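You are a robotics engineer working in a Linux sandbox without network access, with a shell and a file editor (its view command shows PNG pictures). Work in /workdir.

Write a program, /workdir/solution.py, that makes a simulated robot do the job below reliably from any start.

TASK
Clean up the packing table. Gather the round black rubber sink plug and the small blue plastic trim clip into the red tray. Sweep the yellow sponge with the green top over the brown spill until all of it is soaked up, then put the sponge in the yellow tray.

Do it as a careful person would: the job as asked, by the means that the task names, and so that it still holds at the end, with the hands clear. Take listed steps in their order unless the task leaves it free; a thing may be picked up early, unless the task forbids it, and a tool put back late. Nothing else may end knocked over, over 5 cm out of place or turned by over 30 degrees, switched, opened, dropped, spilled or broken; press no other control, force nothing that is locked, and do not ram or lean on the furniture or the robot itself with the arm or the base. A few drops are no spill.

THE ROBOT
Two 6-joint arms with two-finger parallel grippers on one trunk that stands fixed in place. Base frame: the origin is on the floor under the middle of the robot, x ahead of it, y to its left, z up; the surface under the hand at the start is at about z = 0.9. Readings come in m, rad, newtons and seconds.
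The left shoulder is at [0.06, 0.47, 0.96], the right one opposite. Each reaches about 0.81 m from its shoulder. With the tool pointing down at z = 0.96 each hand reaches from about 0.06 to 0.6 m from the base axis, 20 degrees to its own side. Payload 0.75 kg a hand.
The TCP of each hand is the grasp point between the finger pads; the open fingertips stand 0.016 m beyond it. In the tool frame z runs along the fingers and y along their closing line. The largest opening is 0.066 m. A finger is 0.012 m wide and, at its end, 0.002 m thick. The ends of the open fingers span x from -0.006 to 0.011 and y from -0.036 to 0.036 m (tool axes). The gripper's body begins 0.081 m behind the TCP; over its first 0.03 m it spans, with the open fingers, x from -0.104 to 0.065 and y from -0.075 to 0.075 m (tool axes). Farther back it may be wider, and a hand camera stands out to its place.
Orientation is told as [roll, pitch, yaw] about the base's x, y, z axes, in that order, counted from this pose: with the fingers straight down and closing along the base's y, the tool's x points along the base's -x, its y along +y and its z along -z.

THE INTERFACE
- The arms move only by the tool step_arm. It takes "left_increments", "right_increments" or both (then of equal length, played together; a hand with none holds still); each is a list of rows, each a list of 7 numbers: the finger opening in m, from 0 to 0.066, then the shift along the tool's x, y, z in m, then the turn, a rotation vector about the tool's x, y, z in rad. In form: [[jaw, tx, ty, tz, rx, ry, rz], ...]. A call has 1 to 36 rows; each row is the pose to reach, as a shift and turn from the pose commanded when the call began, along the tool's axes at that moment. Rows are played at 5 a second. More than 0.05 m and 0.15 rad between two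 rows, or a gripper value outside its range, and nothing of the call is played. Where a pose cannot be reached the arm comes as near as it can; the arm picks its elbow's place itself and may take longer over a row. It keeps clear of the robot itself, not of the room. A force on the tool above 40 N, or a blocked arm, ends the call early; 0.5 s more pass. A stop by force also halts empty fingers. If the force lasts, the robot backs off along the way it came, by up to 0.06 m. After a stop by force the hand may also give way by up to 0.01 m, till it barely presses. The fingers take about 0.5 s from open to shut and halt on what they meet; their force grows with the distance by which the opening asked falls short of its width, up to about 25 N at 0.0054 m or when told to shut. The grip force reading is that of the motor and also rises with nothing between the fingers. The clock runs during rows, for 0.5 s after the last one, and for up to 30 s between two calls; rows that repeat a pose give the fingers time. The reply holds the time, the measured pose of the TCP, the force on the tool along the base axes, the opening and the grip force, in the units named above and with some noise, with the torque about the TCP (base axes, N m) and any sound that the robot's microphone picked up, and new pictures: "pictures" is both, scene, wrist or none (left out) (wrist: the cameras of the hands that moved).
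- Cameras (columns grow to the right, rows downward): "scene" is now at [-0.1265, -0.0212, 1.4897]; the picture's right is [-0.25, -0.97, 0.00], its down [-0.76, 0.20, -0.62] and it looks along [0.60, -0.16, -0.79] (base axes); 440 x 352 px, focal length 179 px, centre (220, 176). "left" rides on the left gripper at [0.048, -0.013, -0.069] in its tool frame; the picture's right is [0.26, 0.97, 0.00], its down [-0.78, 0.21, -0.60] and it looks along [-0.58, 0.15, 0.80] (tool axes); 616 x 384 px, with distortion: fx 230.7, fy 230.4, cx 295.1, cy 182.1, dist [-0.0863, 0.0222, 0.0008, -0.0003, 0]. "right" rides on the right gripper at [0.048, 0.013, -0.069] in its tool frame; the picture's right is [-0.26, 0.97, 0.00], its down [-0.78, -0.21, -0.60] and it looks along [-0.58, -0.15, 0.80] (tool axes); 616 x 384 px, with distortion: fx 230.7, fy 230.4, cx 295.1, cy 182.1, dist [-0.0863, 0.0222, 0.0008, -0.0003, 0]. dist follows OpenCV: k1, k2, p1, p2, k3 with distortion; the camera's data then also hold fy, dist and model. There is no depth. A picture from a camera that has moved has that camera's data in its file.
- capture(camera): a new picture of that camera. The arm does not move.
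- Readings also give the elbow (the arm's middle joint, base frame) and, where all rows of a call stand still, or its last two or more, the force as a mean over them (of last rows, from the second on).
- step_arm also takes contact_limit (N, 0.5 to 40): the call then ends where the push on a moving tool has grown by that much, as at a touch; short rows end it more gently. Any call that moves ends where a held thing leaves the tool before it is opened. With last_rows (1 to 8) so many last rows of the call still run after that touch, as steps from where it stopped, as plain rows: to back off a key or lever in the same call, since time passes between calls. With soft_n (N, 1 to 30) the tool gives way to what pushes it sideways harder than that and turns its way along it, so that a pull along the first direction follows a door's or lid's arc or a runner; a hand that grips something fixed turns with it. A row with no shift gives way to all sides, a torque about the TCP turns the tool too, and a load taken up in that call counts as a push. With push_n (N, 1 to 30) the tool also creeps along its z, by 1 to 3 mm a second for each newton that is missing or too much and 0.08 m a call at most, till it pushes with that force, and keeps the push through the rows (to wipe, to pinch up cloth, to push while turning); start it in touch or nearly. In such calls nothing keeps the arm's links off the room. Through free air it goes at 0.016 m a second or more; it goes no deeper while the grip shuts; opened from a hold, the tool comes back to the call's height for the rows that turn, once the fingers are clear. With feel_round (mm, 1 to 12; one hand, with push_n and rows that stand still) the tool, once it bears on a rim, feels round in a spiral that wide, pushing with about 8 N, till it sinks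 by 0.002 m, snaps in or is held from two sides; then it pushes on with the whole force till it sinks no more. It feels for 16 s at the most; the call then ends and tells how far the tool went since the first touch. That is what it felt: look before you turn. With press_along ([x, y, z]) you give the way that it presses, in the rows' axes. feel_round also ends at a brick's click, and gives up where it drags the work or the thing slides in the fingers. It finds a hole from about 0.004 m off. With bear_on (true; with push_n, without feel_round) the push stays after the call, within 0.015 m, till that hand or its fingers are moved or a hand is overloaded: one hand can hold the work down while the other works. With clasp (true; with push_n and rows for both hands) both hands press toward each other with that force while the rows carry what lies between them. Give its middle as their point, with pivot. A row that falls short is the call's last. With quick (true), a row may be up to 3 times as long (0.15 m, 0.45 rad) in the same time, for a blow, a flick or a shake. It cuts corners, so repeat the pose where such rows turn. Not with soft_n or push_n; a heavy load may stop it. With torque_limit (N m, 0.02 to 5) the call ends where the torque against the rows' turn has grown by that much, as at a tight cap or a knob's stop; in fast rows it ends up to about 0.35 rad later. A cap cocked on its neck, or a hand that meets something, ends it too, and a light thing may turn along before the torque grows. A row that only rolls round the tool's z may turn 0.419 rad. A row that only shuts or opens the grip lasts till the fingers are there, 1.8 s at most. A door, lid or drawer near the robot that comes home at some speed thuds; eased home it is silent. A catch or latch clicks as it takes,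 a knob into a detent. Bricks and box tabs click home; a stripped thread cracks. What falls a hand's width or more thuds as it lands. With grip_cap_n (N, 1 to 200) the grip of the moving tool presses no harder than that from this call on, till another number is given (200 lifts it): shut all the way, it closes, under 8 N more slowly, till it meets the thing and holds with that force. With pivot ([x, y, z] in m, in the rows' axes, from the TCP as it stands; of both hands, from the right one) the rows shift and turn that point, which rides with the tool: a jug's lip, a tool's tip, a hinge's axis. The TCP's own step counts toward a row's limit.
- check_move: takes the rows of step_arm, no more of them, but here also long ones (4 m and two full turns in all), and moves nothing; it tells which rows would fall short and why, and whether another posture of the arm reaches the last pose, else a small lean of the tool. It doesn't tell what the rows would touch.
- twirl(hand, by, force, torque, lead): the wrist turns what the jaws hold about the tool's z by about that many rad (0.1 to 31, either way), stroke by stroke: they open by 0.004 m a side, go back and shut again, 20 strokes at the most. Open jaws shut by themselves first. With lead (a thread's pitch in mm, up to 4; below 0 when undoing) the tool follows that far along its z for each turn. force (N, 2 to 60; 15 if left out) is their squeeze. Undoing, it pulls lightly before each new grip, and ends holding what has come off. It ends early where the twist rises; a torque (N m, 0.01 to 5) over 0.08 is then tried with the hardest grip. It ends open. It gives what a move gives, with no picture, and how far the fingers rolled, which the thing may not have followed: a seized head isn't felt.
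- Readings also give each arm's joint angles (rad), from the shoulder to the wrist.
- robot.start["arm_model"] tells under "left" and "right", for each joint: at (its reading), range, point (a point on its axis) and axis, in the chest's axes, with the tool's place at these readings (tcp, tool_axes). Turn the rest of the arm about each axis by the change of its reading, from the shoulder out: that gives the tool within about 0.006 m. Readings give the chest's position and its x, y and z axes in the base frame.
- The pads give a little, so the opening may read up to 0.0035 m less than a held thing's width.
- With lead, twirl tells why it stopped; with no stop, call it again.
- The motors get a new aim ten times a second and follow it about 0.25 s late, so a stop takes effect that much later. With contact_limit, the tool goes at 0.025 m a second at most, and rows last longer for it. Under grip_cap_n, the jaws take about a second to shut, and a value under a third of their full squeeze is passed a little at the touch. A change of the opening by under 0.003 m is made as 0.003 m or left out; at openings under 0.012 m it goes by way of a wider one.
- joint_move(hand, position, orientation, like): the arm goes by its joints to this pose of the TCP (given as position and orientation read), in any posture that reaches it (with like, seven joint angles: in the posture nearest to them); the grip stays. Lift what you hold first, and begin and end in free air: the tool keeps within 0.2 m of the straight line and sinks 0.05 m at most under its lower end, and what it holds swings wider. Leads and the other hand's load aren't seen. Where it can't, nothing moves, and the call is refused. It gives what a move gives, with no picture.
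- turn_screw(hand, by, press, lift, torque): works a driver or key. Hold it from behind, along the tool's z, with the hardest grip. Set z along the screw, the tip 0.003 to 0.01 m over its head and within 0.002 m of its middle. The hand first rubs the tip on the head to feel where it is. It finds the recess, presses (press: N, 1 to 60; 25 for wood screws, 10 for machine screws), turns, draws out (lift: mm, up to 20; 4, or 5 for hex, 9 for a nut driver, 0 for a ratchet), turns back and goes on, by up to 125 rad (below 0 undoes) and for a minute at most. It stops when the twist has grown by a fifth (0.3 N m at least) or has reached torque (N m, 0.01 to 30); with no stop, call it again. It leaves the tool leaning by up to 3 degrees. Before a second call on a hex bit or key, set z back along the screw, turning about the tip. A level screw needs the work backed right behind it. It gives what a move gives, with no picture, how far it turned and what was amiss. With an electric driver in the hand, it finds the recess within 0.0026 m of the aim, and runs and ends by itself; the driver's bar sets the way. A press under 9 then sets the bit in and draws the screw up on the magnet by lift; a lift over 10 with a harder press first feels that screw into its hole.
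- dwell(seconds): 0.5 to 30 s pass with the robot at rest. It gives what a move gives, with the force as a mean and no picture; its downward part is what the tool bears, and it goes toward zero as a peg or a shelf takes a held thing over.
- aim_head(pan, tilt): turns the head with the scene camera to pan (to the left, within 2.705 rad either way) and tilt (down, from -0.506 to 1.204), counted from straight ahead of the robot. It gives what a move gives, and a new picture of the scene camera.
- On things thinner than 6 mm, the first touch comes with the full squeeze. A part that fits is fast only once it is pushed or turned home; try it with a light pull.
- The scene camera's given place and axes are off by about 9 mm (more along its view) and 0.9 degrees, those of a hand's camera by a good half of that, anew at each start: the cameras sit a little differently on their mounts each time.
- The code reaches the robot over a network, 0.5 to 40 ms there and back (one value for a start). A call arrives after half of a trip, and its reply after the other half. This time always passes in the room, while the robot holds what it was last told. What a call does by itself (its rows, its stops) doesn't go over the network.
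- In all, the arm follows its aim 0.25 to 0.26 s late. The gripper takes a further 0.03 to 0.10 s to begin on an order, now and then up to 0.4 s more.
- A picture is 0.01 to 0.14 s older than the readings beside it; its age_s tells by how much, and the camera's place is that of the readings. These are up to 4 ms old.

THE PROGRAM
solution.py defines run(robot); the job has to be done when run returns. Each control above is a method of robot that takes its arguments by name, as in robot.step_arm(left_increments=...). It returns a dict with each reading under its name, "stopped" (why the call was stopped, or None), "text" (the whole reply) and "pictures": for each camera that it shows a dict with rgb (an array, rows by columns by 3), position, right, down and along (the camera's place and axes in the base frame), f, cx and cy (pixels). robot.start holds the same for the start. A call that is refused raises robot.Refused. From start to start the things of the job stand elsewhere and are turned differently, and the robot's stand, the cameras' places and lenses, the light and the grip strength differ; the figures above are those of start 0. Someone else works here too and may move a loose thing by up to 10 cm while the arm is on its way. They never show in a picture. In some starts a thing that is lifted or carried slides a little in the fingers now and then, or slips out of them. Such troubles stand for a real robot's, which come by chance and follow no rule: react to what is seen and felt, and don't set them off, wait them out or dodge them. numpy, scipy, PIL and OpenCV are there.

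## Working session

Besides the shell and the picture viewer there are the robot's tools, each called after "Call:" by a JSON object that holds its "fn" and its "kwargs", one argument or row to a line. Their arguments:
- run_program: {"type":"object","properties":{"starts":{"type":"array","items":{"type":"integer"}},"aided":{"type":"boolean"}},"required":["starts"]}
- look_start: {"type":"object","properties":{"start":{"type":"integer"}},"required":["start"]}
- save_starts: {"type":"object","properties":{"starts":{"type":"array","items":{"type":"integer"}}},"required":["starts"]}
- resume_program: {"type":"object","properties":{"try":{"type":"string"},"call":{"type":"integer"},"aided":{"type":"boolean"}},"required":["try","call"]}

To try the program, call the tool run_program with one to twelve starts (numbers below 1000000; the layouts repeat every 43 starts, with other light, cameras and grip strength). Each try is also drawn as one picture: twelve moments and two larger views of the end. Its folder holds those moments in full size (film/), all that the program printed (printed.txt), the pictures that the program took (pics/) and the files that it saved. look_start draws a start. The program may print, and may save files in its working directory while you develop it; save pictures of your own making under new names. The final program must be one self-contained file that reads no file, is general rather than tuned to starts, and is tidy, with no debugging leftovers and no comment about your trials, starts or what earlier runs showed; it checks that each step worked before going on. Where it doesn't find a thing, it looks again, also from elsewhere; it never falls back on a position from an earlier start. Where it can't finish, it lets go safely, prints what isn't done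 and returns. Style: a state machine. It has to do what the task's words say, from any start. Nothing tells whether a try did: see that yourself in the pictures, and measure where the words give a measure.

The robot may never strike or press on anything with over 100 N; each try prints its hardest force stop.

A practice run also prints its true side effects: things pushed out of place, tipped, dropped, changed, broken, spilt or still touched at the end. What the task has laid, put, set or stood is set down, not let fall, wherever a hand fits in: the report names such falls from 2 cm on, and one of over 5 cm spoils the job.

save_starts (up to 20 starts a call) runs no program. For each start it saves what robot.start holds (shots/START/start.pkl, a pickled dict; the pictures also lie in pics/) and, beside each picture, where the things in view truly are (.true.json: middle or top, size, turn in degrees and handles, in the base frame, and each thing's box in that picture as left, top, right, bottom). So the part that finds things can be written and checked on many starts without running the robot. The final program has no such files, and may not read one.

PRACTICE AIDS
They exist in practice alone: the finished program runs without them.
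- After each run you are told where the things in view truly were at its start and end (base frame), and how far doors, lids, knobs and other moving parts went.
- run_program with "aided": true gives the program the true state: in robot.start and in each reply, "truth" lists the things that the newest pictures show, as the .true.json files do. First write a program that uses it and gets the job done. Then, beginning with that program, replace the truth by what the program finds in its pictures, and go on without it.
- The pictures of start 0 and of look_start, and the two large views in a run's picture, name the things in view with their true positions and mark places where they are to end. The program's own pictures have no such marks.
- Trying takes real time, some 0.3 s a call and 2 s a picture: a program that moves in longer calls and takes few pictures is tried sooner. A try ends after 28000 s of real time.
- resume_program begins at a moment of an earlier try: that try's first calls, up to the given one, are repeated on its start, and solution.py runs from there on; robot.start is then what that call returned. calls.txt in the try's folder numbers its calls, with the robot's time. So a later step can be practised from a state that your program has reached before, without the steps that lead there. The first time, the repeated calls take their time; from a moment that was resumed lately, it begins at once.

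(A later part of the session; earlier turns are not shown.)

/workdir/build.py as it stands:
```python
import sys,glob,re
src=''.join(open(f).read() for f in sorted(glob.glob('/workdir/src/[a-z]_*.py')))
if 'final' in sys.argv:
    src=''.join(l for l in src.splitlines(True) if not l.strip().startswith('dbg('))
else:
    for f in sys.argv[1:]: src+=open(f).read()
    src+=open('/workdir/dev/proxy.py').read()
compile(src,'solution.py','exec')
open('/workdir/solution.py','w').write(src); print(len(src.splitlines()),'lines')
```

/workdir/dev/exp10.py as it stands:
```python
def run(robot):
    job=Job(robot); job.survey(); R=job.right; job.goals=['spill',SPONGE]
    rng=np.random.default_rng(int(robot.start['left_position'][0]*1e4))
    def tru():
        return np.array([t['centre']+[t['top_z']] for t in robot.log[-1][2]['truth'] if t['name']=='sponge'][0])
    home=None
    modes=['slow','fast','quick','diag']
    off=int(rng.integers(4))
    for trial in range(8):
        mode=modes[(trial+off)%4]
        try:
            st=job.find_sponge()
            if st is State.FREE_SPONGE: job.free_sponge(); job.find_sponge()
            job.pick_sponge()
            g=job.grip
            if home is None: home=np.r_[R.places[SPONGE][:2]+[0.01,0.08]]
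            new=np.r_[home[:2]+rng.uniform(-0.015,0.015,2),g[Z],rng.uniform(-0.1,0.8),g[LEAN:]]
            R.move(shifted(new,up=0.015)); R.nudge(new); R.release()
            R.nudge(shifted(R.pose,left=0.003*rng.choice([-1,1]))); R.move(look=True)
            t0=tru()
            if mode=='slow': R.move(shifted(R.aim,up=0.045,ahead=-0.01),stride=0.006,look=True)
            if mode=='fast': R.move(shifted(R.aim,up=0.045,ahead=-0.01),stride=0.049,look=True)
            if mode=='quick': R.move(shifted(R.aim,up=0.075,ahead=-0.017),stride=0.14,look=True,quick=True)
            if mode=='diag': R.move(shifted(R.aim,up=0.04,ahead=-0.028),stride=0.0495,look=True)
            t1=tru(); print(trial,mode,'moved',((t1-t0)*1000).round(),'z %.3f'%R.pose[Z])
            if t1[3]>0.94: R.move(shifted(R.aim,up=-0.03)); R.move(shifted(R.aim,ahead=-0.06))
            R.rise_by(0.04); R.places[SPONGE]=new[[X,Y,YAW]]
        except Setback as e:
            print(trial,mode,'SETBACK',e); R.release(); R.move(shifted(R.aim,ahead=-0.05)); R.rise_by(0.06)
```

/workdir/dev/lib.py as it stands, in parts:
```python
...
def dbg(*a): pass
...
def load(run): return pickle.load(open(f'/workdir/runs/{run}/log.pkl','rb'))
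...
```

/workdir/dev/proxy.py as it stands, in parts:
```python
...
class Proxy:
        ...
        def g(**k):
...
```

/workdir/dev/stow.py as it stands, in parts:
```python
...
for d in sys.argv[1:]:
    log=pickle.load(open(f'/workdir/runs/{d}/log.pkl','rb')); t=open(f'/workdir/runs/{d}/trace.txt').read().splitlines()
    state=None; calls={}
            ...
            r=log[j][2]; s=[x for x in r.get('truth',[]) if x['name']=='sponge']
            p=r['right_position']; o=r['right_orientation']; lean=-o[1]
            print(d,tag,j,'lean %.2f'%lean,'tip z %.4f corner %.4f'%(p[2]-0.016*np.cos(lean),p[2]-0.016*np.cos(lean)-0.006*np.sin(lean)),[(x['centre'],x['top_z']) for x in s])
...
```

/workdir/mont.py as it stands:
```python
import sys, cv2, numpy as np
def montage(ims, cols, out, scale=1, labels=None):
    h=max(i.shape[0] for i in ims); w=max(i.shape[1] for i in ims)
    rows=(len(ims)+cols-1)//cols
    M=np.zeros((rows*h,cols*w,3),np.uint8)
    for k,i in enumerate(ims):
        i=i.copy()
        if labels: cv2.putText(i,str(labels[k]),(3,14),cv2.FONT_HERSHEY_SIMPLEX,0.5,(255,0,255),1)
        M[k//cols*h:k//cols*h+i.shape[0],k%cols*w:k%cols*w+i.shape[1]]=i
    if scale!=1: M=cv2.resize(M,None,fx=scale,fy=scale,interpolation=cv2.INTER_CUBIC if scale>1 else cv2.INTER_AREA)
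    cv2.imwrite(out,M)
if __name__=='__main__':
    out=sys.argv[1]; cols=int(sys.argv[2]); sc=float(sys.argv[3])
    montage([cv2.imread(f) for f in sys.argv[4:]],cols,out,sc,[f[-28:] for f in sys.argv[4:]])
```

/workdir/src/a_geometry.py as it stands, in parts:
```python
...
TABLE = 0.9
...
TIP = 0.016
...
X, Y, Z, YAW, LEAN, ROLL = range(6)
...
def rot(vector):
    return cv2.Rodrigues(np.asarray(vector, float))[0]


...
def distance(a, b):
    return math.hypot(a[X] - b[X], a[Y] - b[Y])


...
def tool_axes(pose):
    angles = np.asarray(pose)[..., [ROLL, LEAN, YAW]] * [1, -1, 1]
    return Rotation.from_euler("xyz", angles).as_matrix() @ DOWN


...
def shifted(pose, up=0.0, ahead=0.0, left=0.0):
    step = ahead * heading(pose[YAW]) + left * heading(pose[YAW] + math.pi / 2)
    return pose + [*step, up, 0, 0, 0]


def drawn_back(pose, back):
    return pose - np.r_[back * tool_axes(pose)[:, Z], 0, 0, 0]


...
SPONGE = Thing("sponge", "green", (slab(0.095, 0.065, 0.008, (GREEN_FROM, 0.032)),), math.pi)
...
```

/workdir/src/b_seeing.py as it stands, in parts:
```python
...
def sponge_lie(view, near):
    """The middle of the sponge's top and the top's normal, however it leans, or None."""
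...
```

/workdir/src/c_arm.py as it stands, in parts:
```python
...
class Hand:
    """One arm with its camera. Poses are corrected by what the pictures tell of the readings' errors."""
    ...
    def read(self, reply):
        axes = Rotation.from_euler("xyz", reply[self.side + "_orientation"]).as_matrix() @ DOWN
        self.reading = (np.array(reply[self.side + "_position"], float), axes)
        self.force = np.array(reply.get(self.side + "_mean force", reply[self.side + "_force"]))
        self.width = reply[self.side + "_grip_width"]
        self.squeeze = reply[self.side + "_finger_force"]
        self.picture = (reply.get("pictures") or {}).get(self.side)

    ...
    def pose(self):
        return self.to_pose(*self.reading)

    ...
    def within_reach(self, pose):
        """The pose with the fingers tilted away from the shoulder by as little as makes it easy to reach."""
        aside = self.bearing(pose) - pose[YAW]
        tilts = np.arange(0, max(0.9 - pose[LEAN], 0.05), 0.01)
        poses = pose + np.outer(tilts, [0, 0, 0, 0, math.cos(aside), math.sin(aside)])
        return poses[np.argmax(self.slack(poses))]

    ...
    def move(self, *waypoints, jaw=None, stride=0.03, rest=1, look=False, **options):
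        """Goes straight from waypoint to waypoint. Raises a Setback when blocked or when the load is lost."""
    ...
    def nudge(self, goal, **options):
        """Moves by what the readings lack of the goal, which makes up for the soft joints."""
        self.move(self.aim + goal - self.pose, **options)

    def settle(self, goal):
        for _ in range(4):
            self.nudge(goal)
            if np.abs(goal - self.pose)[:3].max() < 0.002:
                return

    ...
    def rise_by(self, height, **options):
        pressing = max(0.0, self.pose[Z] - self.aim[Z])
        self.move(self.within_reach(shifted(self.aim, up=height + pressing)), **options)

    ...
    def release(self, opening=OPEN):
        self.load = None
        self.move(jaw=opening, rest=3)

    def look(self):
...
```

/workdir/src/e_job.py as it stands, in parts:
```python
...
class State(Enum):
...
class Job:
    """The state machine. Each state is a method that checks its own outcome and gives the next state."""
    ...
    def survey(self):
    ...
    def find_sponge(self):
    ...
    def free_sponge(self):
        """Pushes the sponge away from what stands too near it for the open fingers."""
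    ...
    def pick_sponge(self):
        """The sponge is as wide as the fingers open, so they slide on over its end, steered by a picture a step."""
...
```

Call:
{"fn": "run_program", "kwargs": {
  "starts": [7,10,11,13],
  "aided": true
}}

```text
start 7: the program ran to its end; ended at 263 s after 212 calls; force stops 0; side effects: none; picture: runs/021_start7/film.png
truly, at the start (base frame, m): trim clip middle [0.378, 0.203, 0.909], turned 28.0 degrees; parts tray middle [0.472, 0.055, 0.92], turned 0.0 degrees; sink plug middle [0.526, 0.167, 0.91], turned -20.0 degrees; sponge middle [0.349, -0.264, 0.916]; parts tray middle [0.597, -0.155, 0.915], turned 10.0 degrees; brake pad box middle [0.38, -0.45, 0.937], turned -86.0 degrees
truly, at the end (base frame, m): parts tray middle [0.472, 0.055, 0.92], turned 0.0 degrees; sink plug middle [0.526, 0.167, 0.91], turned -20.0 degrees; sponge middle [0.366, -0.19, 0.916]; parts tray middle [0.597, -0.155, 0.915], turned 10.0 degrees; brake pad box middle [0.38, -0.45, 0.937], turned -86.0 degrees; top packing table drawer middle [0.424, -0.405, 0.72], slid to 0.0 (shut 0.0, open 0.336); fuel filter box middle [0.38, -0.63, 0.97], turned -98.0 degrees
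truly, parts that move: top packing table drawer slides from 0 (shut) to 336 (open) mm: 0 at the start, 0 to 0 on the way, 0 at the end; second packing table drawer slides from 0 (shut) to 336 (open) mm: 0 at the start, 0 to 0 on the way, 0 at the end
0 diag moved [-3. -2.  0.  0.] z 0.961
1 slow moved [0. 0. 0. 0.] z 0.969
2 fast moved [-12.  -4.  12.  23.] z 0.966
3 quick moved [-21.   8.   0.   0.] z 0.994
4 diag moved [-19.  -6.  16.  25.] z 0.971
5 slow moved [-3. -5.  0.  0.] z 0.962
6 fast moved [0. 0. 0. 0.] z 0.967
7 quick moved [-1.  0.  0.  0.] z 0.991

start 10: the program ran to its end; ended at 301 s after 246 calls; force stops 0; side effects: none; picture: runs/021_start10/film.png
truly, at the start (base frame, m): trim clip middle [0.369, 0.324, 0.909], turned -165.0 degrees; parts tray middle [0.449, 0.218, 0.92], turned 36.0 degrees; sink plug middle [0.631, 0.24, 0.91], turned -68.0 degrees; sponge middle [0.409, -0.198, 0.916]; parts tray middle [0.568, -0.135, 0.915], turned -38.0 degrees; brake pad box middle [0.43, -0.35, 0.937], turned -86.0 degrees
truly, at the end (base frame, m): trim clip middle [0.369, 0.324, 0.909], turned -165.0 degrees; parts tray middle [0.449, 0.218, 0.92], turned 36.0 degrees; sink plug middle [0.631, 0.24, 0.91], turned -68.0 degrees; sponge middle [0.411, -0.071, 0.916]; parts tray middle [0.568, -0.135, 0.915], turned -38.0 degrees; brake pad box middle [0.43, -0.35, 0.937], turned -86.0 degrees; top packing table drawer middle [0.474, -0.305, 0.72], slid to 0.0 (shut 0.0, open 0.336); fuel filter box middle [0.43, -0.53, 0.97], turned -98.0 degrees
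truly, parts that move: top packing table drawer slides from 0 (shut) to 336 (open) mm: 0 at the start, 0 to 0 on the way, 0 at the end; scanner clear key slides from 0 (shut) to 4 (open) mm: -0 at the start, -0 to -0 on the way, -0 at the end; second packing table drawer slides from 0 (shut) to 336 (open) mm: 0 at the start, 0 to 0 on the way, 0 at the end
0 slow moved [-1.  0.  0.  0.] z 0.952
1 fast moved [-3. -3.  2.  4.] z 0.953
2 quick moved [ 0. -1.  0.  0.] z 1.006
3 diag moved [-19.  -6.  16.  28.] z 0.975
4 slow moved [-1. -5.  0.  0.] z 0.953
5 fast moved [-7.  3. 11. 22.] z 0.970
6 quick moved [-10.   1.   0.   0.] z 0.992
7 diag moved [-15.  -1.  12.  17.] z 0.957

start 11: the program ran to its end; ended at 268 s after 212 calls; force stops 0; side effects: none; picture: runs/021_start11/film.png
truly, at the start (base frame, m): trim clip middle [0.481, 0.203, 0.909], turned 24.0 degrees; parts tray middle [0.45, 0.096, 0.92], turned 90.0 degrees; sink plug middle [0.66, 0.209, 0.91], turned -61.0 degrees; sponge middle [0.403, -0.212, 0.916]; parts tray middle [0.553, -0.172, 0.915], turned -75.0 degrees; brake pad box middle [0.43, -0.4, 0.937], turned -86.0 degrees
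truly, at the end (base frame, m): trim clip middle [0.481, 0.203, 0.909], turned 24.0 degrees; parts tray middle [0.45, 0.096, 0.92], turned 90.0 degrees; sink plug middle [0.66, 0.209, 0.91], turned -61.0 degrees; sponge middle [0.428, -0.153, 0.916]; parts tray middle [0.559, -0.173, 0.915], turned -77.0 degrees; brake pad box middle [0.43, -0.4, 0.937], turned -86.0 degrees; top packing table drawer middle [0.474, -0.355, 0.72], slid to 0.0 (shut 0.0, open 0.336); fuel filter box middle [0.43, -0.58, 0.97], turned -98.0 degrees; open job card middle [0.76, -0.38, 0.914], turned 90.0 degrees
truly, parts that move: top packing table drawer slides from 0 (shut) to 336 (open) mm: 0 at the start, 0 to 0 on the way, 0 at the end; second packing table drawer slides from 0 (shut) to 336 (open) mm: 0 at the start, 0 to 0 on the way, 0 at the end
0 diag moved [-9. -1.  6. 12.] z 0.958
1 slow moved [0. 0. 0. 0.] z 0.972
2 fast moved [-4. -5.  6. 12.] z 0.955
3 quick moved [-7. 17.  0.  0.] z 0.989
4 diag moved [0. 0. 0. 0.] z 0.973
5 slow moved [-4. -5.  0.  0.] z 0.955
6 fast moved [-6.  2. 10. 19.] z 0.968
7 quick moved [ 0. -3.  0.  0.] z 0.998

start 13: the program ran to its end; ended at 260 s after 210 calls; force stops 0; side effects: none; picture: runs/021_start13/film.png
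truly, at the start (base frame, m): trim clip middle [0.262, 0.181, 0.909], turned -55.0 degrees; parts tray middle [0.382, 0.145, 0.92], turned 92.0 degrees; sink plug middle [0.51, 0.198, 0.91], turned -119.0 degrees; sponge middle [0.424, -0.292, 0.916]; parts tray middle [0.666, -0.196, 0.915], turned -8.0 degrees; brake pad box middle [0.38, -0.45, 0.937], turned -86.0 degrees
truly, at the end (base frame, m): trim clip middle [0.262, 0.181, 0.909], turned -55.0 degrees; parts tray middle [0.382, 0.145, 0.92], turned 92.0 degrees; sink plug middle [0.51, 0.198, 0.91], turned -119.0 degrees; sponge middle [0.462, -0.224, 0.916]; parts tray middle [0.666, -0.196, 0.915], turned -8.0 degrees; brake pad box middle [0.38, -0.45, 0.937], turned -86.0 degrees; top packing table drawer middle [0.424, -0.405, 0.72], slid to 0.0 (shut 0.0, open 0.336); open job card middle [0.71, -0.43, 0.914], turned 90.0 degrees; fuel filter box middle [0.38, -0.63, 0.97], turned -98.0 degrees
truly, parts that move: top packing table drawer slides from 0 (shut) to 336 (open) mm: 0 at the start, 0 to 0 on the way, 0 at the end; second packing table drawer slides from 0 (shut) to 336 (open) mm: 0 at the start, 0 to 0 on the way, 0 at the end; scanner clear key slides from 0 (shut) to 4 (open) mm: -0 at the start, -0 to -0 on the way, -0 at the end
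0 diag moved [0. 0. 0. 0.] z 0.966
1 slow moved [-2.  0.  0.  0.] z 0.962
2 fast moved [0. 0. 0. 0.] z 0.970
3 quick moved [-8. -3.  0.  0.] z 0.994
4 diag moved [-9. -2.  0.  0.] z 0.970
5 slow moved [-4. -6.  0.  0.] z 0.960
6 fast moved [-6.  0. 15. 22.] z 0.968
7 quick moved [-1. -1.  0.  0.] z 0.990
```

```bash
cd /workdir; python3 - <<'E'
s=open('dev/exp10.py').read()
s=s.replace("modes=['slow','fast','quick','diag']","modes=['slow','crawl','nudge']").replace("%4]","%3]").replace("range(8)","range(9)")
a=s.index("            if mode=='slow'"); b=s.index("            t1=tru()")
s=s[:a]+"""            if mode=='slow': R.move(shifted(R.aim,up=0.055,ahead=-0.01),stride=0.006,look=True)
            if mode=='crawl': R.move(shifted(R.aim,up=0.055,ahead=-0.01),stride=0.002,look=True)
            if mode=='nudge':
                p0=R.pose
                for k in range(1,11): R.nudge(shifted(p0,up=0.004*k,ahead=-0.001*k),stride=0.002,look=k==10)
"""+s[b:]
s=s.replace("if home is None: home=np.r_[R.places[SPONGE][:2]+[0.01,0.08]]","if home is None: home=np.r_[R.places[SPONGE][:2]+[0.01,0.07]]")
s=s.replace("print(trial,mode,'moved',((t1-t0)*1000).round(),'z %.3f'%R.pose[Z])","print(mode,*((t1-t0)*1000).round().astype(int),'z%d'%(1000*(R.pose[Z]-g[Z])),end=' | ')")
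open('dev/exp10.py','w').write(s)
E
python3 build.py dev/exp10.py
```

```text
1256 lines
```

Call:
{"fn": "run_program", "kwargs": {
  "starts": [7,10,11,13,12,0],
  "aided": true
}}

```text
start 7: the program ran to its end; ended at 301 s after 191 calls; force stops 0; side effects: wash sponge tipped; wash sponge on the floor; wash sponge was dropped, not set down; picture: runs/022_start7/film.png
truly, at the start (base frame, m): trim clip middle [0.378, 0.203, 0.909], turned 28.0 degrees; parts tray middle [0.472, 0.055, 0.92], turned 0.0 degrees; sink plug middle [0.526, 0.167, 0.91], turned -20.0 degrees; sponge middle [0.349, -0.264, 0.916]; parts tray middle [0.597, -0.155, 0.915], turned 10.0 degrees; brake pad box middle [0.38, -0.45, 0.937], turned -86.0 degrees
truly, at the end (base frame, m): parts tray middle [0.472, 0.055, 0.92], turned 0.0 degrees; sink plug middle [0.526, 0.167, 0.91], turned -20.0 degrees; parts tray middle [0.597, -0.155, 0.915], turned 10.0 degrees; brake pad box middle [0.38, -0.45, 0.937], turned -86.0 degrees
truly, parts that move: top packing table drawer slides from 0 (shut) to 336 (open) mm: 0 at the start, 0 to 0 on the way, -0 at the end; second packing table drawer slides from 0 (shut) to 336 (open) mm: 0 at the start, 0 to 0 on the way, 0 at the end
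slow -6 -6 14 19 z40 | crawl -2 -10 0 0 z41 | nudge -3 -8 11 22 z41 | slow -3 -9 11 21 z38 | crawl -8 -1 26 35 z49 | 5 nudge SETBACK the sponge is nowhere to be seen
6 slow SETBACK the sponge is nowhere to be seen
7 crawl SETBACK the sponge is nowhere to be seen
8 nudge SETBACK the sponge is nowhere to be seen

start 10: the program ran to its end; ended at 414 s after 308 calls; force stops 0; side effects: none; picture: runs/022_start10/film.png
truly, at the start (base frame, m): trim clip middle [0.369, 0.324, 0.909], turned -165.0 degrees; parts tray middle [0.449, 0.218, 0.92], turned 36.0 degrees; sink plug middle [0.631, 0.24, 0.91], turned -68.0 degrees; sponge middle [0.409, -0.198, 0.916]; parts tray middle [0.568, -0.135, 0.915], turned -38.0 degrees; brake pad box middle [0.43, -0.35, 0.937], turned -86.0 degrees
truly, at the end (base frame, m): trim clip middle [0.369, 0.324, 0.909], turned -165.0 degrees; parts tray middle [0.449, 0.218, 0.92], turned 36.0 degrees; sink plug middle [0.631, 0.24, 0.91], turned -68.0 degrees; sponge middle [0.381, -0.123, 0.916]; parts tray middle [0.568, -0.135, 0.915], turned -38.0 degrees; brake pad box middle [0.43, -0.35, 0.937], turned -86.0 degrees; top packing table drawer middle [0.474, -0.305, 0.72], slid to 0.0 (shut 0.0, open 0.336); fuel filter box middle [0.43, -0.53, 0.97], turned -98.0 degrees
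truly, parts that move: top packing table drawer slides from 0 (shut) to 336 (open) mm: 0 at the start, 0 to 0 on the way, 0 at the end; scanner clear key slides from 0 (shut) to 4 (open) mm: -0 at the start, -0 to -0 on the way, -0 at the end; second packing table drawer slides from 0 (shut) to 336 (open) mm: 0 at the start, 0 to 0 on the way, 0 at the end
slow -4 -2 8 16 z33 | crawl -4 -5 10 20 z34 | nudge 1 -19 0 0 z45 | slow -14 9 0 0 z50 | crawl -10 -1 24 35 z50 | nudge -1 -9 12 24 z43 | slow 1 -1 0 0 z34 | crawl 0 0 0 0 z34 | nudge -9 1 12 24 z40 |

start 11: the program ran to its end; ended at 362 s after 267 calls; force stops 0; side effects: none; picture: runs/022_start11/film.png
truly, at the start (base frame, m): trim clip middle [0.481, 0.203, 0.909], turned 24.0 degrees; parts tray middle [0.45, 0.096, 0.92], turned 90.0 degrees; sink plug middle [0.66, 0.209, 0.91], turned -61.0 degrees; sponge middle [0.403, -0.212, 0.916]; parts tray middle [0.553, -0.172, 0.915], turned -75.0 degrees; brake pad box middle [0.43, -0.4, 0.937], turned -86.0 degrees
truly, at the end (base frame, m): trim clip middle [0.481, 0.203, 0.909], turned 24.0 degrees; parts tray middle [0.45, 0.096, 0.92], turned 90.0 degrees; sink plug middle [0.66, 0.209, 0.91], turned -61.0 degrees; sponge middle [0.425, -0.129, 0.916]; parts tray middle [0.557, -0.171, 0.915], turned -77.0 degrees; brake pad box middle [0.43, -0.4, 0.937], turned -86.0 degrees; top packing table drawer middle [0.474, -0.355, 0.72], slid to 0.0 (shut 0.0, open 0.336); open job card middle [0.76, -0.38, 0.914], turned 90.0 degrees; fuel filter box middle [0.43, -0.58, 0.97], turned -98.0 degrees
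truly, parts that move: top packing table drawer slides from 0 (shut) to 336 (open) mm: 0 at the start, 0 to 0 on the way, 0 at the end; second packing table drawer slides from 0 (shut) to 336 (open) mm: 0 at the start, 0 to 0 on the way, 0 at the end
slow -1 -1 0 0 z36 | crawl -1 0 0 0 z51 | nudge -8 -9 11 23 z39 | slow 0 0 0 0 z52 | crawl 0 -1 0 0 z50 | nudge -8 -9 11 21 z40 | slow 0 0 0 0 z35 | crawl -1 -2 0 0 z53 | nudge 0 0 0 0 z42 |

start 13: the program ran to its end; ended at 346 s after 260 calls; force stops 0; side effects: none; picture: runs/022_start13/film.png
truly, at the start (base frame, m): trim clip middle [0.262, 0.181, 0.909], turned -55.0 degrees; parts tray middle [0.382, 0.145, 0.92], turned 92.0 degrees; sink plug middle [0.51, 0.198, 0.91], turned -119.0 degrees; sponge middle [0.424, -0.292, 0.916]; parts tray middle [0.666, -0.196, 0.915], turned -8.0 degrees; brake pad box middle [0.38, -0.45, 0.937], turned -86.0 degrees
truly, at the end (base frame, m): trim clip middle [0.262, 0.181, 0.909], turned -55.0 degrees; parts tray middle [0.382, 0.145, 0.92], turned 92.0 degrees; sink plug middle [0.51, 0.198, 0.91], turned -119.0 degrees; sponge middle [0.438, -0.211, 0.916]; parts tray middle [0.666, -0.196, 0.915], turned -8.0 degrees; brake pad box middle [0.38, -0.45, 0.937], turned -86.0 degrees; top packing table drawer middle [0.424, -0.405, 0.72], slid to 0.0 (shut 0.0, open 0.336); open job card middle [0.71, -0.43, 0.914], turned 90.0 degrees; fuel filter box middle [0.38, -0.63, 0.97], turned -98.0 degrees
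truly, parts that move: top packing table drawer slides from 0 (shut) to 336 (open) mm: 0 at the start, 0 to 0 on the way, 0 at the end; second packing table drawer slides from 0 (shut) to 336 (open) mm: 0 at the start, 0 to 0 on the way, 0 at the end; scanner clear key slides from 0 (shut) to 4 (open) mm: -0 at the start, -0 to -0 on the way, -0 at the end
slow 0 0 0 0 z47 | crawl -6 4 11 21 z41 | nudge -1 -1 0 0 z44 | slow 0 -1 0 0 z47 | crawl 0 -3 0 0 z47 | nudge -1 -1 0 0 z44 | slow -1 0 0 0 z51 | crawl 0 -1 0 0 z41 | nudge 0 -1 0 0 z40 |

start 12: the program ran to its end; ended at 375 s after 280 calls; force stops 0; side effects: none; picture: runs/022_start12/film.png
truly, at the start (base frame, m): trim clip middle [0.317, 0.248, 0.909], turned 75.0 degrees; parts tray middle [0.392, 0.039, 0.92], turned 125.0 degrees; sink plug middle [0.571, 0.037, 0.91], turned -6.0 degrees; sponge middle [0.368, -0.282, 0.916]; parts tray middle [0.597, -0.106, 0.915], turned 66.0 degrees; brake pad box middle [0.38, -0.45, 0.937], turned -86.0 degrees
truly, at the end (base frame, m): parts tray middle [0.392, 0.039, 0.92], turned 125.0 degrees; sink plug middle [0.571, 0.037, 0.91], turned -6.0 degrees; sponge middle [0.445, -0.206, 0.916]; parts tray middle [0.597, -0.106, 0.915], turned 66.0 degrees; brake pad box middle [0.38, -0.45, 0.937], turned -86.0 degrees; top packing table drawer middle [0.425, -0.405, 0.72], slid to 0.0 (shut 0.0, open 0.336); open job card middle [0.71, -0.43, 0.914], turned 90.0 degrees; fuel filter box middle [0.38, -0.63, 0.97], turned -98.0 degrees
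truly, parts that move: top packing table drawer slides from 0 (shut) to 336 (open) mm: 0 at the start, 0 to 0 on the way, 0 at the end; second packing table drawer slides from 0 (shut) to 336 (open) mm: 0 at the start, 0 to 0 on the way, 0 at the end
slow -1 0 0 0 z39 | crawl -6 -6 0 0 z50 | nudge 0 -2 0 0 z44 | slow 0 -1 0 0 z44 | crawl -9 -1 0 0 z42 | nudge -1 0 0 0 z40 | slow -9 0 26 36 z50 | crawl -2 -6 18 27 z41 | nudge -2 0 0 0 z41 |

start 0: the program ran to its end; ended at 392 s after 297 calls; force stops 0; side effects: none; picture: runs/022_start0/film.png
truly, at the start (base frame, m): parts tray middle [0.317, 0.02, 0.92], turned 177.0 degrees; sink plug middle [0.507, 0.098, 0.91], turned 132.0 degrees; sponge middle [0.404, -0.312, 0.916]; parts tray middle [0.637, -0.13, 0.915], turned -99.0 degrees; brake pad box middle [0.38, -0.45, 0.937], turned -86.0 degrees
truly, at the end (base frame, m): trim clip middle [0.487, 0.243, 0.909], turned -3.0 degrees; parts tray middle [0.317, 0.02, 0.92], turned 177.0 degrees; sink plug middle [0.507, 0.098, 0.91], turned 132.0 degrees; sponge middle [0.421, -0.206, 0.916]; parts tray middle [0.637, -0.13, 0.915], turned -99.0 degrees; brake pad box middle [0.38, -0.45, 0.937], turned -86.0 degrees; top packing table drawer middle [0.424, -0.405, 0.72], slid to 0.0 (shut 0.0, open 0.336); open job card middle [0.71, -0.43, 0.914], turned 90.0 degrees; fuel filter box middle [0.38, -0.63, 0.97], turned -98.0 degrees
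truly, parts that move: top packing table drawer slides from 0 (shut) to 336 (open) mm: 0 at the start, 0 to 0 on the way, 0 at the end; second packing table drawer slides from 0 (shut) to 336 (open) mm: 0 at the start, 0 to 0 on the way, 0 at the end
nudge -1 0 0 0 z44 | slow 0 -2 0 0 z49 | crawl -8 1 0 0 z43 | nudge -1 1 0 0 z40 | slow -9 -5 0 0 z51 | crawl -2 -1 0 0 z40 | nudge -2 -1 0 0 z39 | slow -1 -1 0 0 z40 | crawl -4 -1 0 0 z51 |
```

```bash
cd /workdir; cat > dev/mk11.py <<'E'
import pickle,re,sys
S={'016_start6':111,'016_start8':173,'018_start0':135,'018_start7':118,'018_start10':127,'018_start11':111,'018_start12':115,'018_start13':125}
T=[]
for d,c in S.items():
    log=pickle.load(open(f'/workdir/runs/{d}/log.pkl','rb')); t=open(f'/workdir/runs/{d}/trace.txt').read()
    t=t[:t.index('STATE STOW')]; m=re.findall(r'see sponge .* twist \[(.*)\] rise (.*)',t)[-1]
    T.append((log[c][2]['right_position'],[float(x) for x in m[0].split()],float(m[1])))
open('/workdir/dev/tab11.py','w').write('\nTAB=%r\n'%T)
E
python3 dev/mk11.py; cat > dev/exp11.py <<'E'

def run(robot):
    R=Hand(robot,'right'); _,tw,R.rise=min(TAB,key=lambda t:distance(t[0],R.pose)); R.twist=rot(np.radians(tw))
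    def tru(tag):
        T=robot.log[-1][2]['truth']
        s=[t for t in T if t['name']=='sponge']; y=[t for t in T if 'tray' in t['name'] and t['centre'][2]<0.918]
        print(tag,'tip%d'%(1000*(drawn_back(R.pose,-TIP)[Z]-TABLE)),*[int(1000*v) for t in s for v in (*t['centre'][:2],t['top_z']-0.9)],end=' | ')
    R.move(rest=2); tru('open')
    p0=R.pose
    R.nudge(shifted(p0,left=SIDE*0.003)); p0=R.pose
    top=TABLE+0.04+0.006*math.sin(p0[LEAN])-drawn_back(p0,-TIP)[Z]
    R.nudge(R.within_reach(shifted(p0,up=top))); R.nudge(R.within_reach(shifted(p0,up=top))); tru('up')
    for back in (0.015,0.03,0.05,0.075):
        R.nudge(shifted(p0,up=top,ahead=-back),stride=0.008); tru('b')
    R.rise_by(0.04,look=True); tru('end')
E
echo "SIDE=1" > dev/side.py; python3 build.py dev/tab11.py dev/side.py dev/exp11.py
```

```text
1243 lines
```

Call:
{"fn": "resume_program", "kwargs": {
  "try": "018_start0",
  "call": 135,
  "aided": true
}}

```text
start 0: the program ran to its end; ended at 257 s after 10 calls; force stops 0; side effects: none; picture: runs/023_start0/film.png
truly, at the start (base frame, m): parts tray middle [0.317, 0.02, 0.92], turned 177.0 degrees; sink plug middle [0.507, 0.098, 0.91], turned 132.0 degrees; sponge middle [0.404, -0.312, 0.916]; parts tray middle [0.637, -0.13, 0.915], turned -99.0 degrees; brake pad box middle [0.38, -0.45, 0.937], turned -86.0 degrees
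truly, at the end (base frame, m): trim clip middle [0.33, 0.039, 0.913], turned -82.0 degrees; parts tray middle [0.318, 0.018, 0.92], turned 177.0 degrees; sink plug middle [0.32, -0.006, 0.914], turned 79.0 degrees; sponge middle [0.636, -0.125, 0.92]; parts tray middle [0.637, -0.13, 0.915], turned -99.0 degrees; tape dispenser middle [0.891, -0.042, 0.936], turned 66.0 degrees; open job card middle [0.71, -0.43, 0.914], turned 90.0 degrees; brake pad box middle [0.38, -0.45, 0.937], turned -86.0 degrees; marker pen middle [0.801, 0.164, 0.909], turned 55.0 degrees; top packing table drawer middle [0.424, -0.405, 0.72], slid to 0.0 (shut 0.0, open 0.336)
truly, parts that move: top packing table drawer slides from 0 (shut) to 336 (open) mm: 0 at the start, 0 to 0 on the way, 0 at the end
open tip32 637 -126 36 | up tip39 637 -126 36 | b tip30 636 -126 36 | b tip44 636 -125 36 | b tip46 636 -125 36 | b tip44 636 -125 36 | end tip80 636 -125 36 |
```

Call:
{"fn": "resume_program", "kwargs": {
  "try": "018_start7",
  "call": 118,
  "aided": true
}}

```text
start 7: the program ran to its end; ended at 225 s after 10 calls; force stops 0; side effects: none; picture: runs/024_start7/film.png
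truly, at the start (base frame, m): trim clip middle [0.378, 0.203, 0.909], turned 28.0 degrees; parts tray middle [0.472, 0.055, 0.92], turned 0.0 degrees; sink plug middle [0.526, 0.167, 0.91], turned -20.0 degrees; sponge middle [0.349, -0.264, 0.916]; parts tray middle [0.597, -0.155, 0.915], turned 10.0 degrees; brake pad box middle [0.38, -0.45, 0.937], turned -86.0 degrees
truly, at the end (base frame, m): trim clip middle [0.464, 0.081, 0.913], turned -91.0 degrees; parts tray middle [0.47, 0.057, 0.92], turned -2.0 degrees; sink plug middle [0.493, 0.036, 0.914], turned 0.0 degrees; sponge middle [0.529, -0.115, 0.92]; parts tray middle [0.532, -0.113, 0.915], turned 9.0 degrees; brake pad box middle [0.38, -0.45, 0.937], turned -86.0 degrees; top packing table drawer middle [0.424, -0.405, 0.72], slid to 0.0 (shut 0.0, open 0.336); open job card middle [0.71, -0.43, 0.914], turned 90.0 degrees
truly, parts that move: top packing table drawer slides from 0 (shut) to 336 (open) mm: 0 at the start, 0 to 0 on the way, 0 at the end; second packing table drawer slides from 0 (shut) to 336 (open) mm: 0 at the start, 0 to 0 on the way, 0 at the end
open tip19 530 -114 36 | up tip34 530 -114 36 | b tip46 529 -115 36 | b tip42 529 -115 36 | b tip42 529 -115 36 | b tip42 529 -115 36 | end tip78 529 -115 36 |
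```

Call:
{"fn": "resume_program", "kwargs": {
  "try": "018_start10",
  "call": 127,
  "aided": true
}}

```text
start 10: the program ran to its end; ended at 235 s after 10 calls; force stops 0; side effects: empty tray was pushed out of place; picture: runs/025_start10/film.png
truly, at the start (base frame, m): trim clip middle [0.369, 0.324, 0.909], turned -165.0 degrees; parts tray middle [0.449, 0.218, 0.92], turned 36.0 degrees; sink plug middle [0.631, 0.24, 0.91], turned -68.0 degrees; sponge middle [0.409, -0.198, 0.916]; parts tray middle [0.568, -0.135, 0.915], turned -38.0 degrees; brake pad box middle [0.43, -0.35, 0.937], turned -86.0 degrees
truly, at the end (base frame, m): trim clip middle [0.429, 0.232, 0.913], turned 126.0 degrees; parts tray middle [0.447, 0.216, 0.92], turned 36.0 degrees; sink plug middle [0.467, 0.201, 0.914], turned -99.0 degrees; sponge middle [0.538, -0.184, 0.92]; parts tray middle [0.535, -0.176, 0.915], turned -50.0 degrees; brake pad box middle [0.43, -0.35, 0.937], turned -86.0 degrees; open job card middle [0.76, -0.33, 0.914], turned 90.0 degrees; top packing table drawer middle [0.474, -0.305, 0.72], slid to 0.0 (shut 0.0, open 0.336); fuel filter box middle [0.43, -0.53, 0.97], turned -98.0 degrees
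truly, parts that move: top packing table drawer slides from 0 (shut) to 336 (open) mm: 0 at the start, 0 to 0 on the way, 0 at the end; second packing table drawer slides from 0 (shut) to 336 (open) mm: 0 at the start, 0 to 0 on the way, 0 at the end
open tip13 570 -134 36 | up tip41 570 -133 38 | b tip43 566 -142 41 | b tip41 560 -153 39 | b tip42 546 -166 40 | b tip43 536 -185 42 | end tip80 538 -184 36 |
```

Call:
{"fn": "resume_program", "kwargs": {
  "try": "018_start12",
  "call": 115,
  "aided": true
}}

```text
start 12: the program ran to its end; ended at 217 s after 10 calls; force stops 0; side effects: none; picture: runs/026_start12/film.png
truly, at the start (base frame, m): trim clip middle [0.317, 0.248, 0.909], turned 75.0 degrees; parts tray middle [0.392, 0.039, 0.92], turned 125.0 degrees; sink plug middle [0.571, 0.037, 0.91], turned -6.0 degrees; sponge middle [0.368, -0.282, 0.916]; parts tray middle [0.597, -0.106, 0.915], turned 66.0 degrees; brake pad box middle [0.38, -0.45, 0.937], turned -86.0 degrees
truly, at the end (base frame, m): trim clip middle [0.389, 0.075, 0.913], turned 147.0 degrees; parts tray middle [0.397, 0.054, 0.92], turned 131.0 degrees; sink plug middle [0.404, 0.039, 0.914], turned 2.0 degrees; sponge middle [0.598, -0.103, 0.92]; parts tray middle [0.597, -0.106, 0.915], turned 66.0 degrees; open job card middle [0.71, -0.43, 0.914], turned 90.0 degrees; brake pad box middle [0.38, -0.45, 0.937], turned -86.0 degrees; tape dispenser middle [0.891, -0.041, 0.936], turned 66.0 degrees; top packing table drawer middle [0.425, -0.405, 0.72], slid to 0.0 (shut 0.0, open 0.336); marker pen middle [0.801, 0.164, 0.909], turned 55.0 degrees
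truly, parts that move: top packing table drawer slides from 0 (shut) to 336 (open) mm: 0 at the start, 0 to 0 on the way, 0 at the end; second packing table drawer slides from 0 (shut) to 336 (open) mm: 0 at the start, 0 to 0 on the way, 0 at the end
open tip27 600 -104 36 | up tip39 598 -103 36 | b tip49 598 -103 36 | b tip43 598 -103 36 | b tip45 598 -103 36 | b tip43 598 -103 36 | end tip80 598 -103 36 |
```

```bash
cd /workdir; python3 - <<'E'
import pickle,cv2,numpy as np,sys
sys.path.insert(0,'/workdir')
from mont import montage
ims=[];lab=[]
log=pickle.load(open('runs/018_start10/log.pkl','rb'))
for i in (96,97,98,99,100,101):
    p=(log[i][2].get('pictures') or {}).get('right')
    if p is not None: ims.append(np.ascontiguousarray(p['rgb'][30:330,100:500,::-1])); lab.append(f'10:{i} w={log[i][2]["right_grip_width"]}')
ims=ims[-2:];lab=lab[-2:]
log=pickle.load(open('runs/022_start10/log.pkl','rb'))
for i,(n,k,r) in enumerate(log):
    p=(r.get('pictures') or {}).get('right'); s=[t for t in r.get('truth',[]) if t['name']=='sponge']
    if p is not None and s and s[0]['top_z']>0.945 and r['right_grip_width']>0.06 and len(ims)<6:
        ims.append(np.ascontiguousarray(p['rgb'][30:330,100:500,::-1])); lab.append(f'{i} top {s[0]["top_z"]}')
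montage(ims,3,'tmp/a.png',1.3,lab)
E
```

```text
(no output)
```

View /workdir/tmp/a.png

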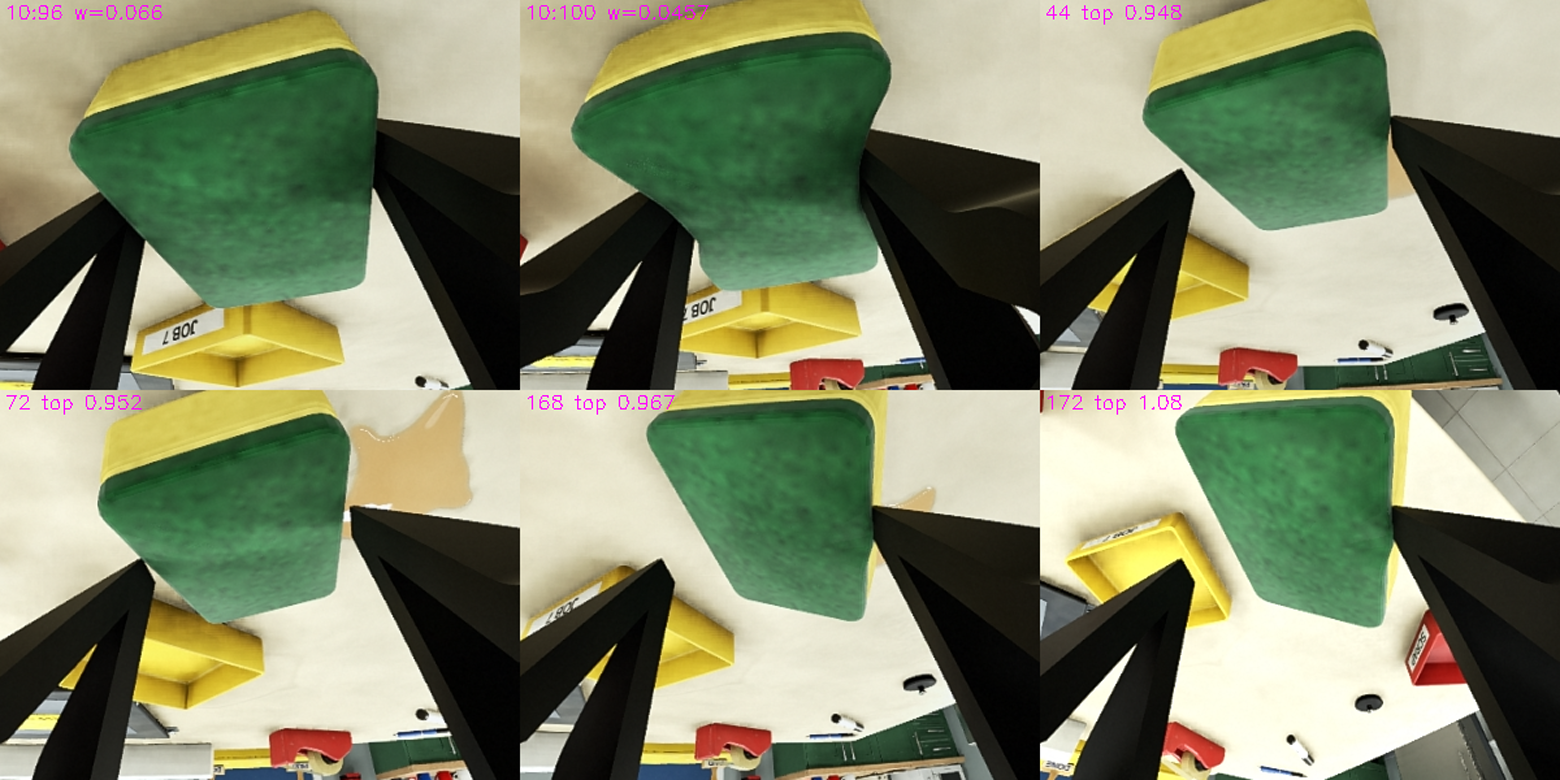

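```bash
cd /workdir; cat > dev/exp10.py <<'E'

def run(robot):
    job=Job(robot); job.survey(); R=job.right; job.goals=['spill',SPONGE]
    rng=np.random.default_rng(int(robot.start['left_position'][0]*1e4))
    def tru():
        return np.array([t['centre']+[t['top_z']] for t in robot.log[-1][2]['truth'] if t['name']=='sponge'][0])
    home=None
    modes=MODES
    off=int(rng.integers(len(modes)))
    for trial in range(12):
        mode=modes[(trial+off)%len(modes)]
        try:
            st=job.find_sponge()
            if st is State.FREE_SPONGE: job.free_sponge(); job.find_sponge()
            job.pick_sponge()
            g=job.grip
            if home is None: home=np.r_[R.places[SPONGE][:2]+[0.01,0.06]]
            new=np.r_[home[:2]+rng.uniform(-0.015,0.015,2),g[Z],rng.uniform(-0.1,0.8),g[LEAN:]]
            R.move(shifted(new,up=0.025)); R.settle(shifted(new,up=0.016) if mode=='drop' else new); R.release()
            low=R.pose.copy(); low[Z]=g[Z]
            out=''
            for k in range(4):
                if mode=='roll':
                    s=rng.choice([-1,1]); rl=np.array([0,0,0,0,0,0.13*s])
                    R.move(shifted(R.aim,up=0.012,left=-0.003*s)+rl,shifted(R.aim,up=0.04,left=-0.012*s)+rl,stride=0.006)
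                    R.nudge(shifted(low,up=0.036,left=-0.012*s),look=True)
                else:
                    R.move(shifted(R.aim,up=0.03 if mode=='plain' or k else 0.015),stride=0.006); R.nudge(shifted(low,up=0.036),look=True)
                t1=tru(); lie=sponge_lie(R.look(),low)
                dbg('    LIE',len(robot.log)-1,t1,lie)
                out+=' %d'%(1000*(t1[3]-0.932))
                if t1[3]<0.936: break
                R.nudge(shifted(R.pose,up=-0.018),stride=0.006); low=np.r_[R.pose[:2],low[Z:]]; R.settle(low)
            print(mode+out,end=' | ')
            R.rise_by(0.04); R.places[SPONGE]=new[[X,Y,YAW]]
        except Setback as e:
            print(trial,mode,'SETBACK',e); R.release(); R.move(shifted(R.aim,ahead=-0.05)); R.rise_by(0.06)
E
echo "MODES=['plain','roll','drop']" > dev/side.py; python3 - <<'E'
exec(open('/workdir/dev/lib.py').read())
p=np.array([0.4,0,0.93,0,0,0.13]); A=tool_axes(p); print(A[:,1],A[:,2])
E
python3 build.py dev/side.py dev/exp10.py
```

```text
[0.     0.9916 0.1296] [ 0.      0.1296 -0.9916]
1263 lines
```

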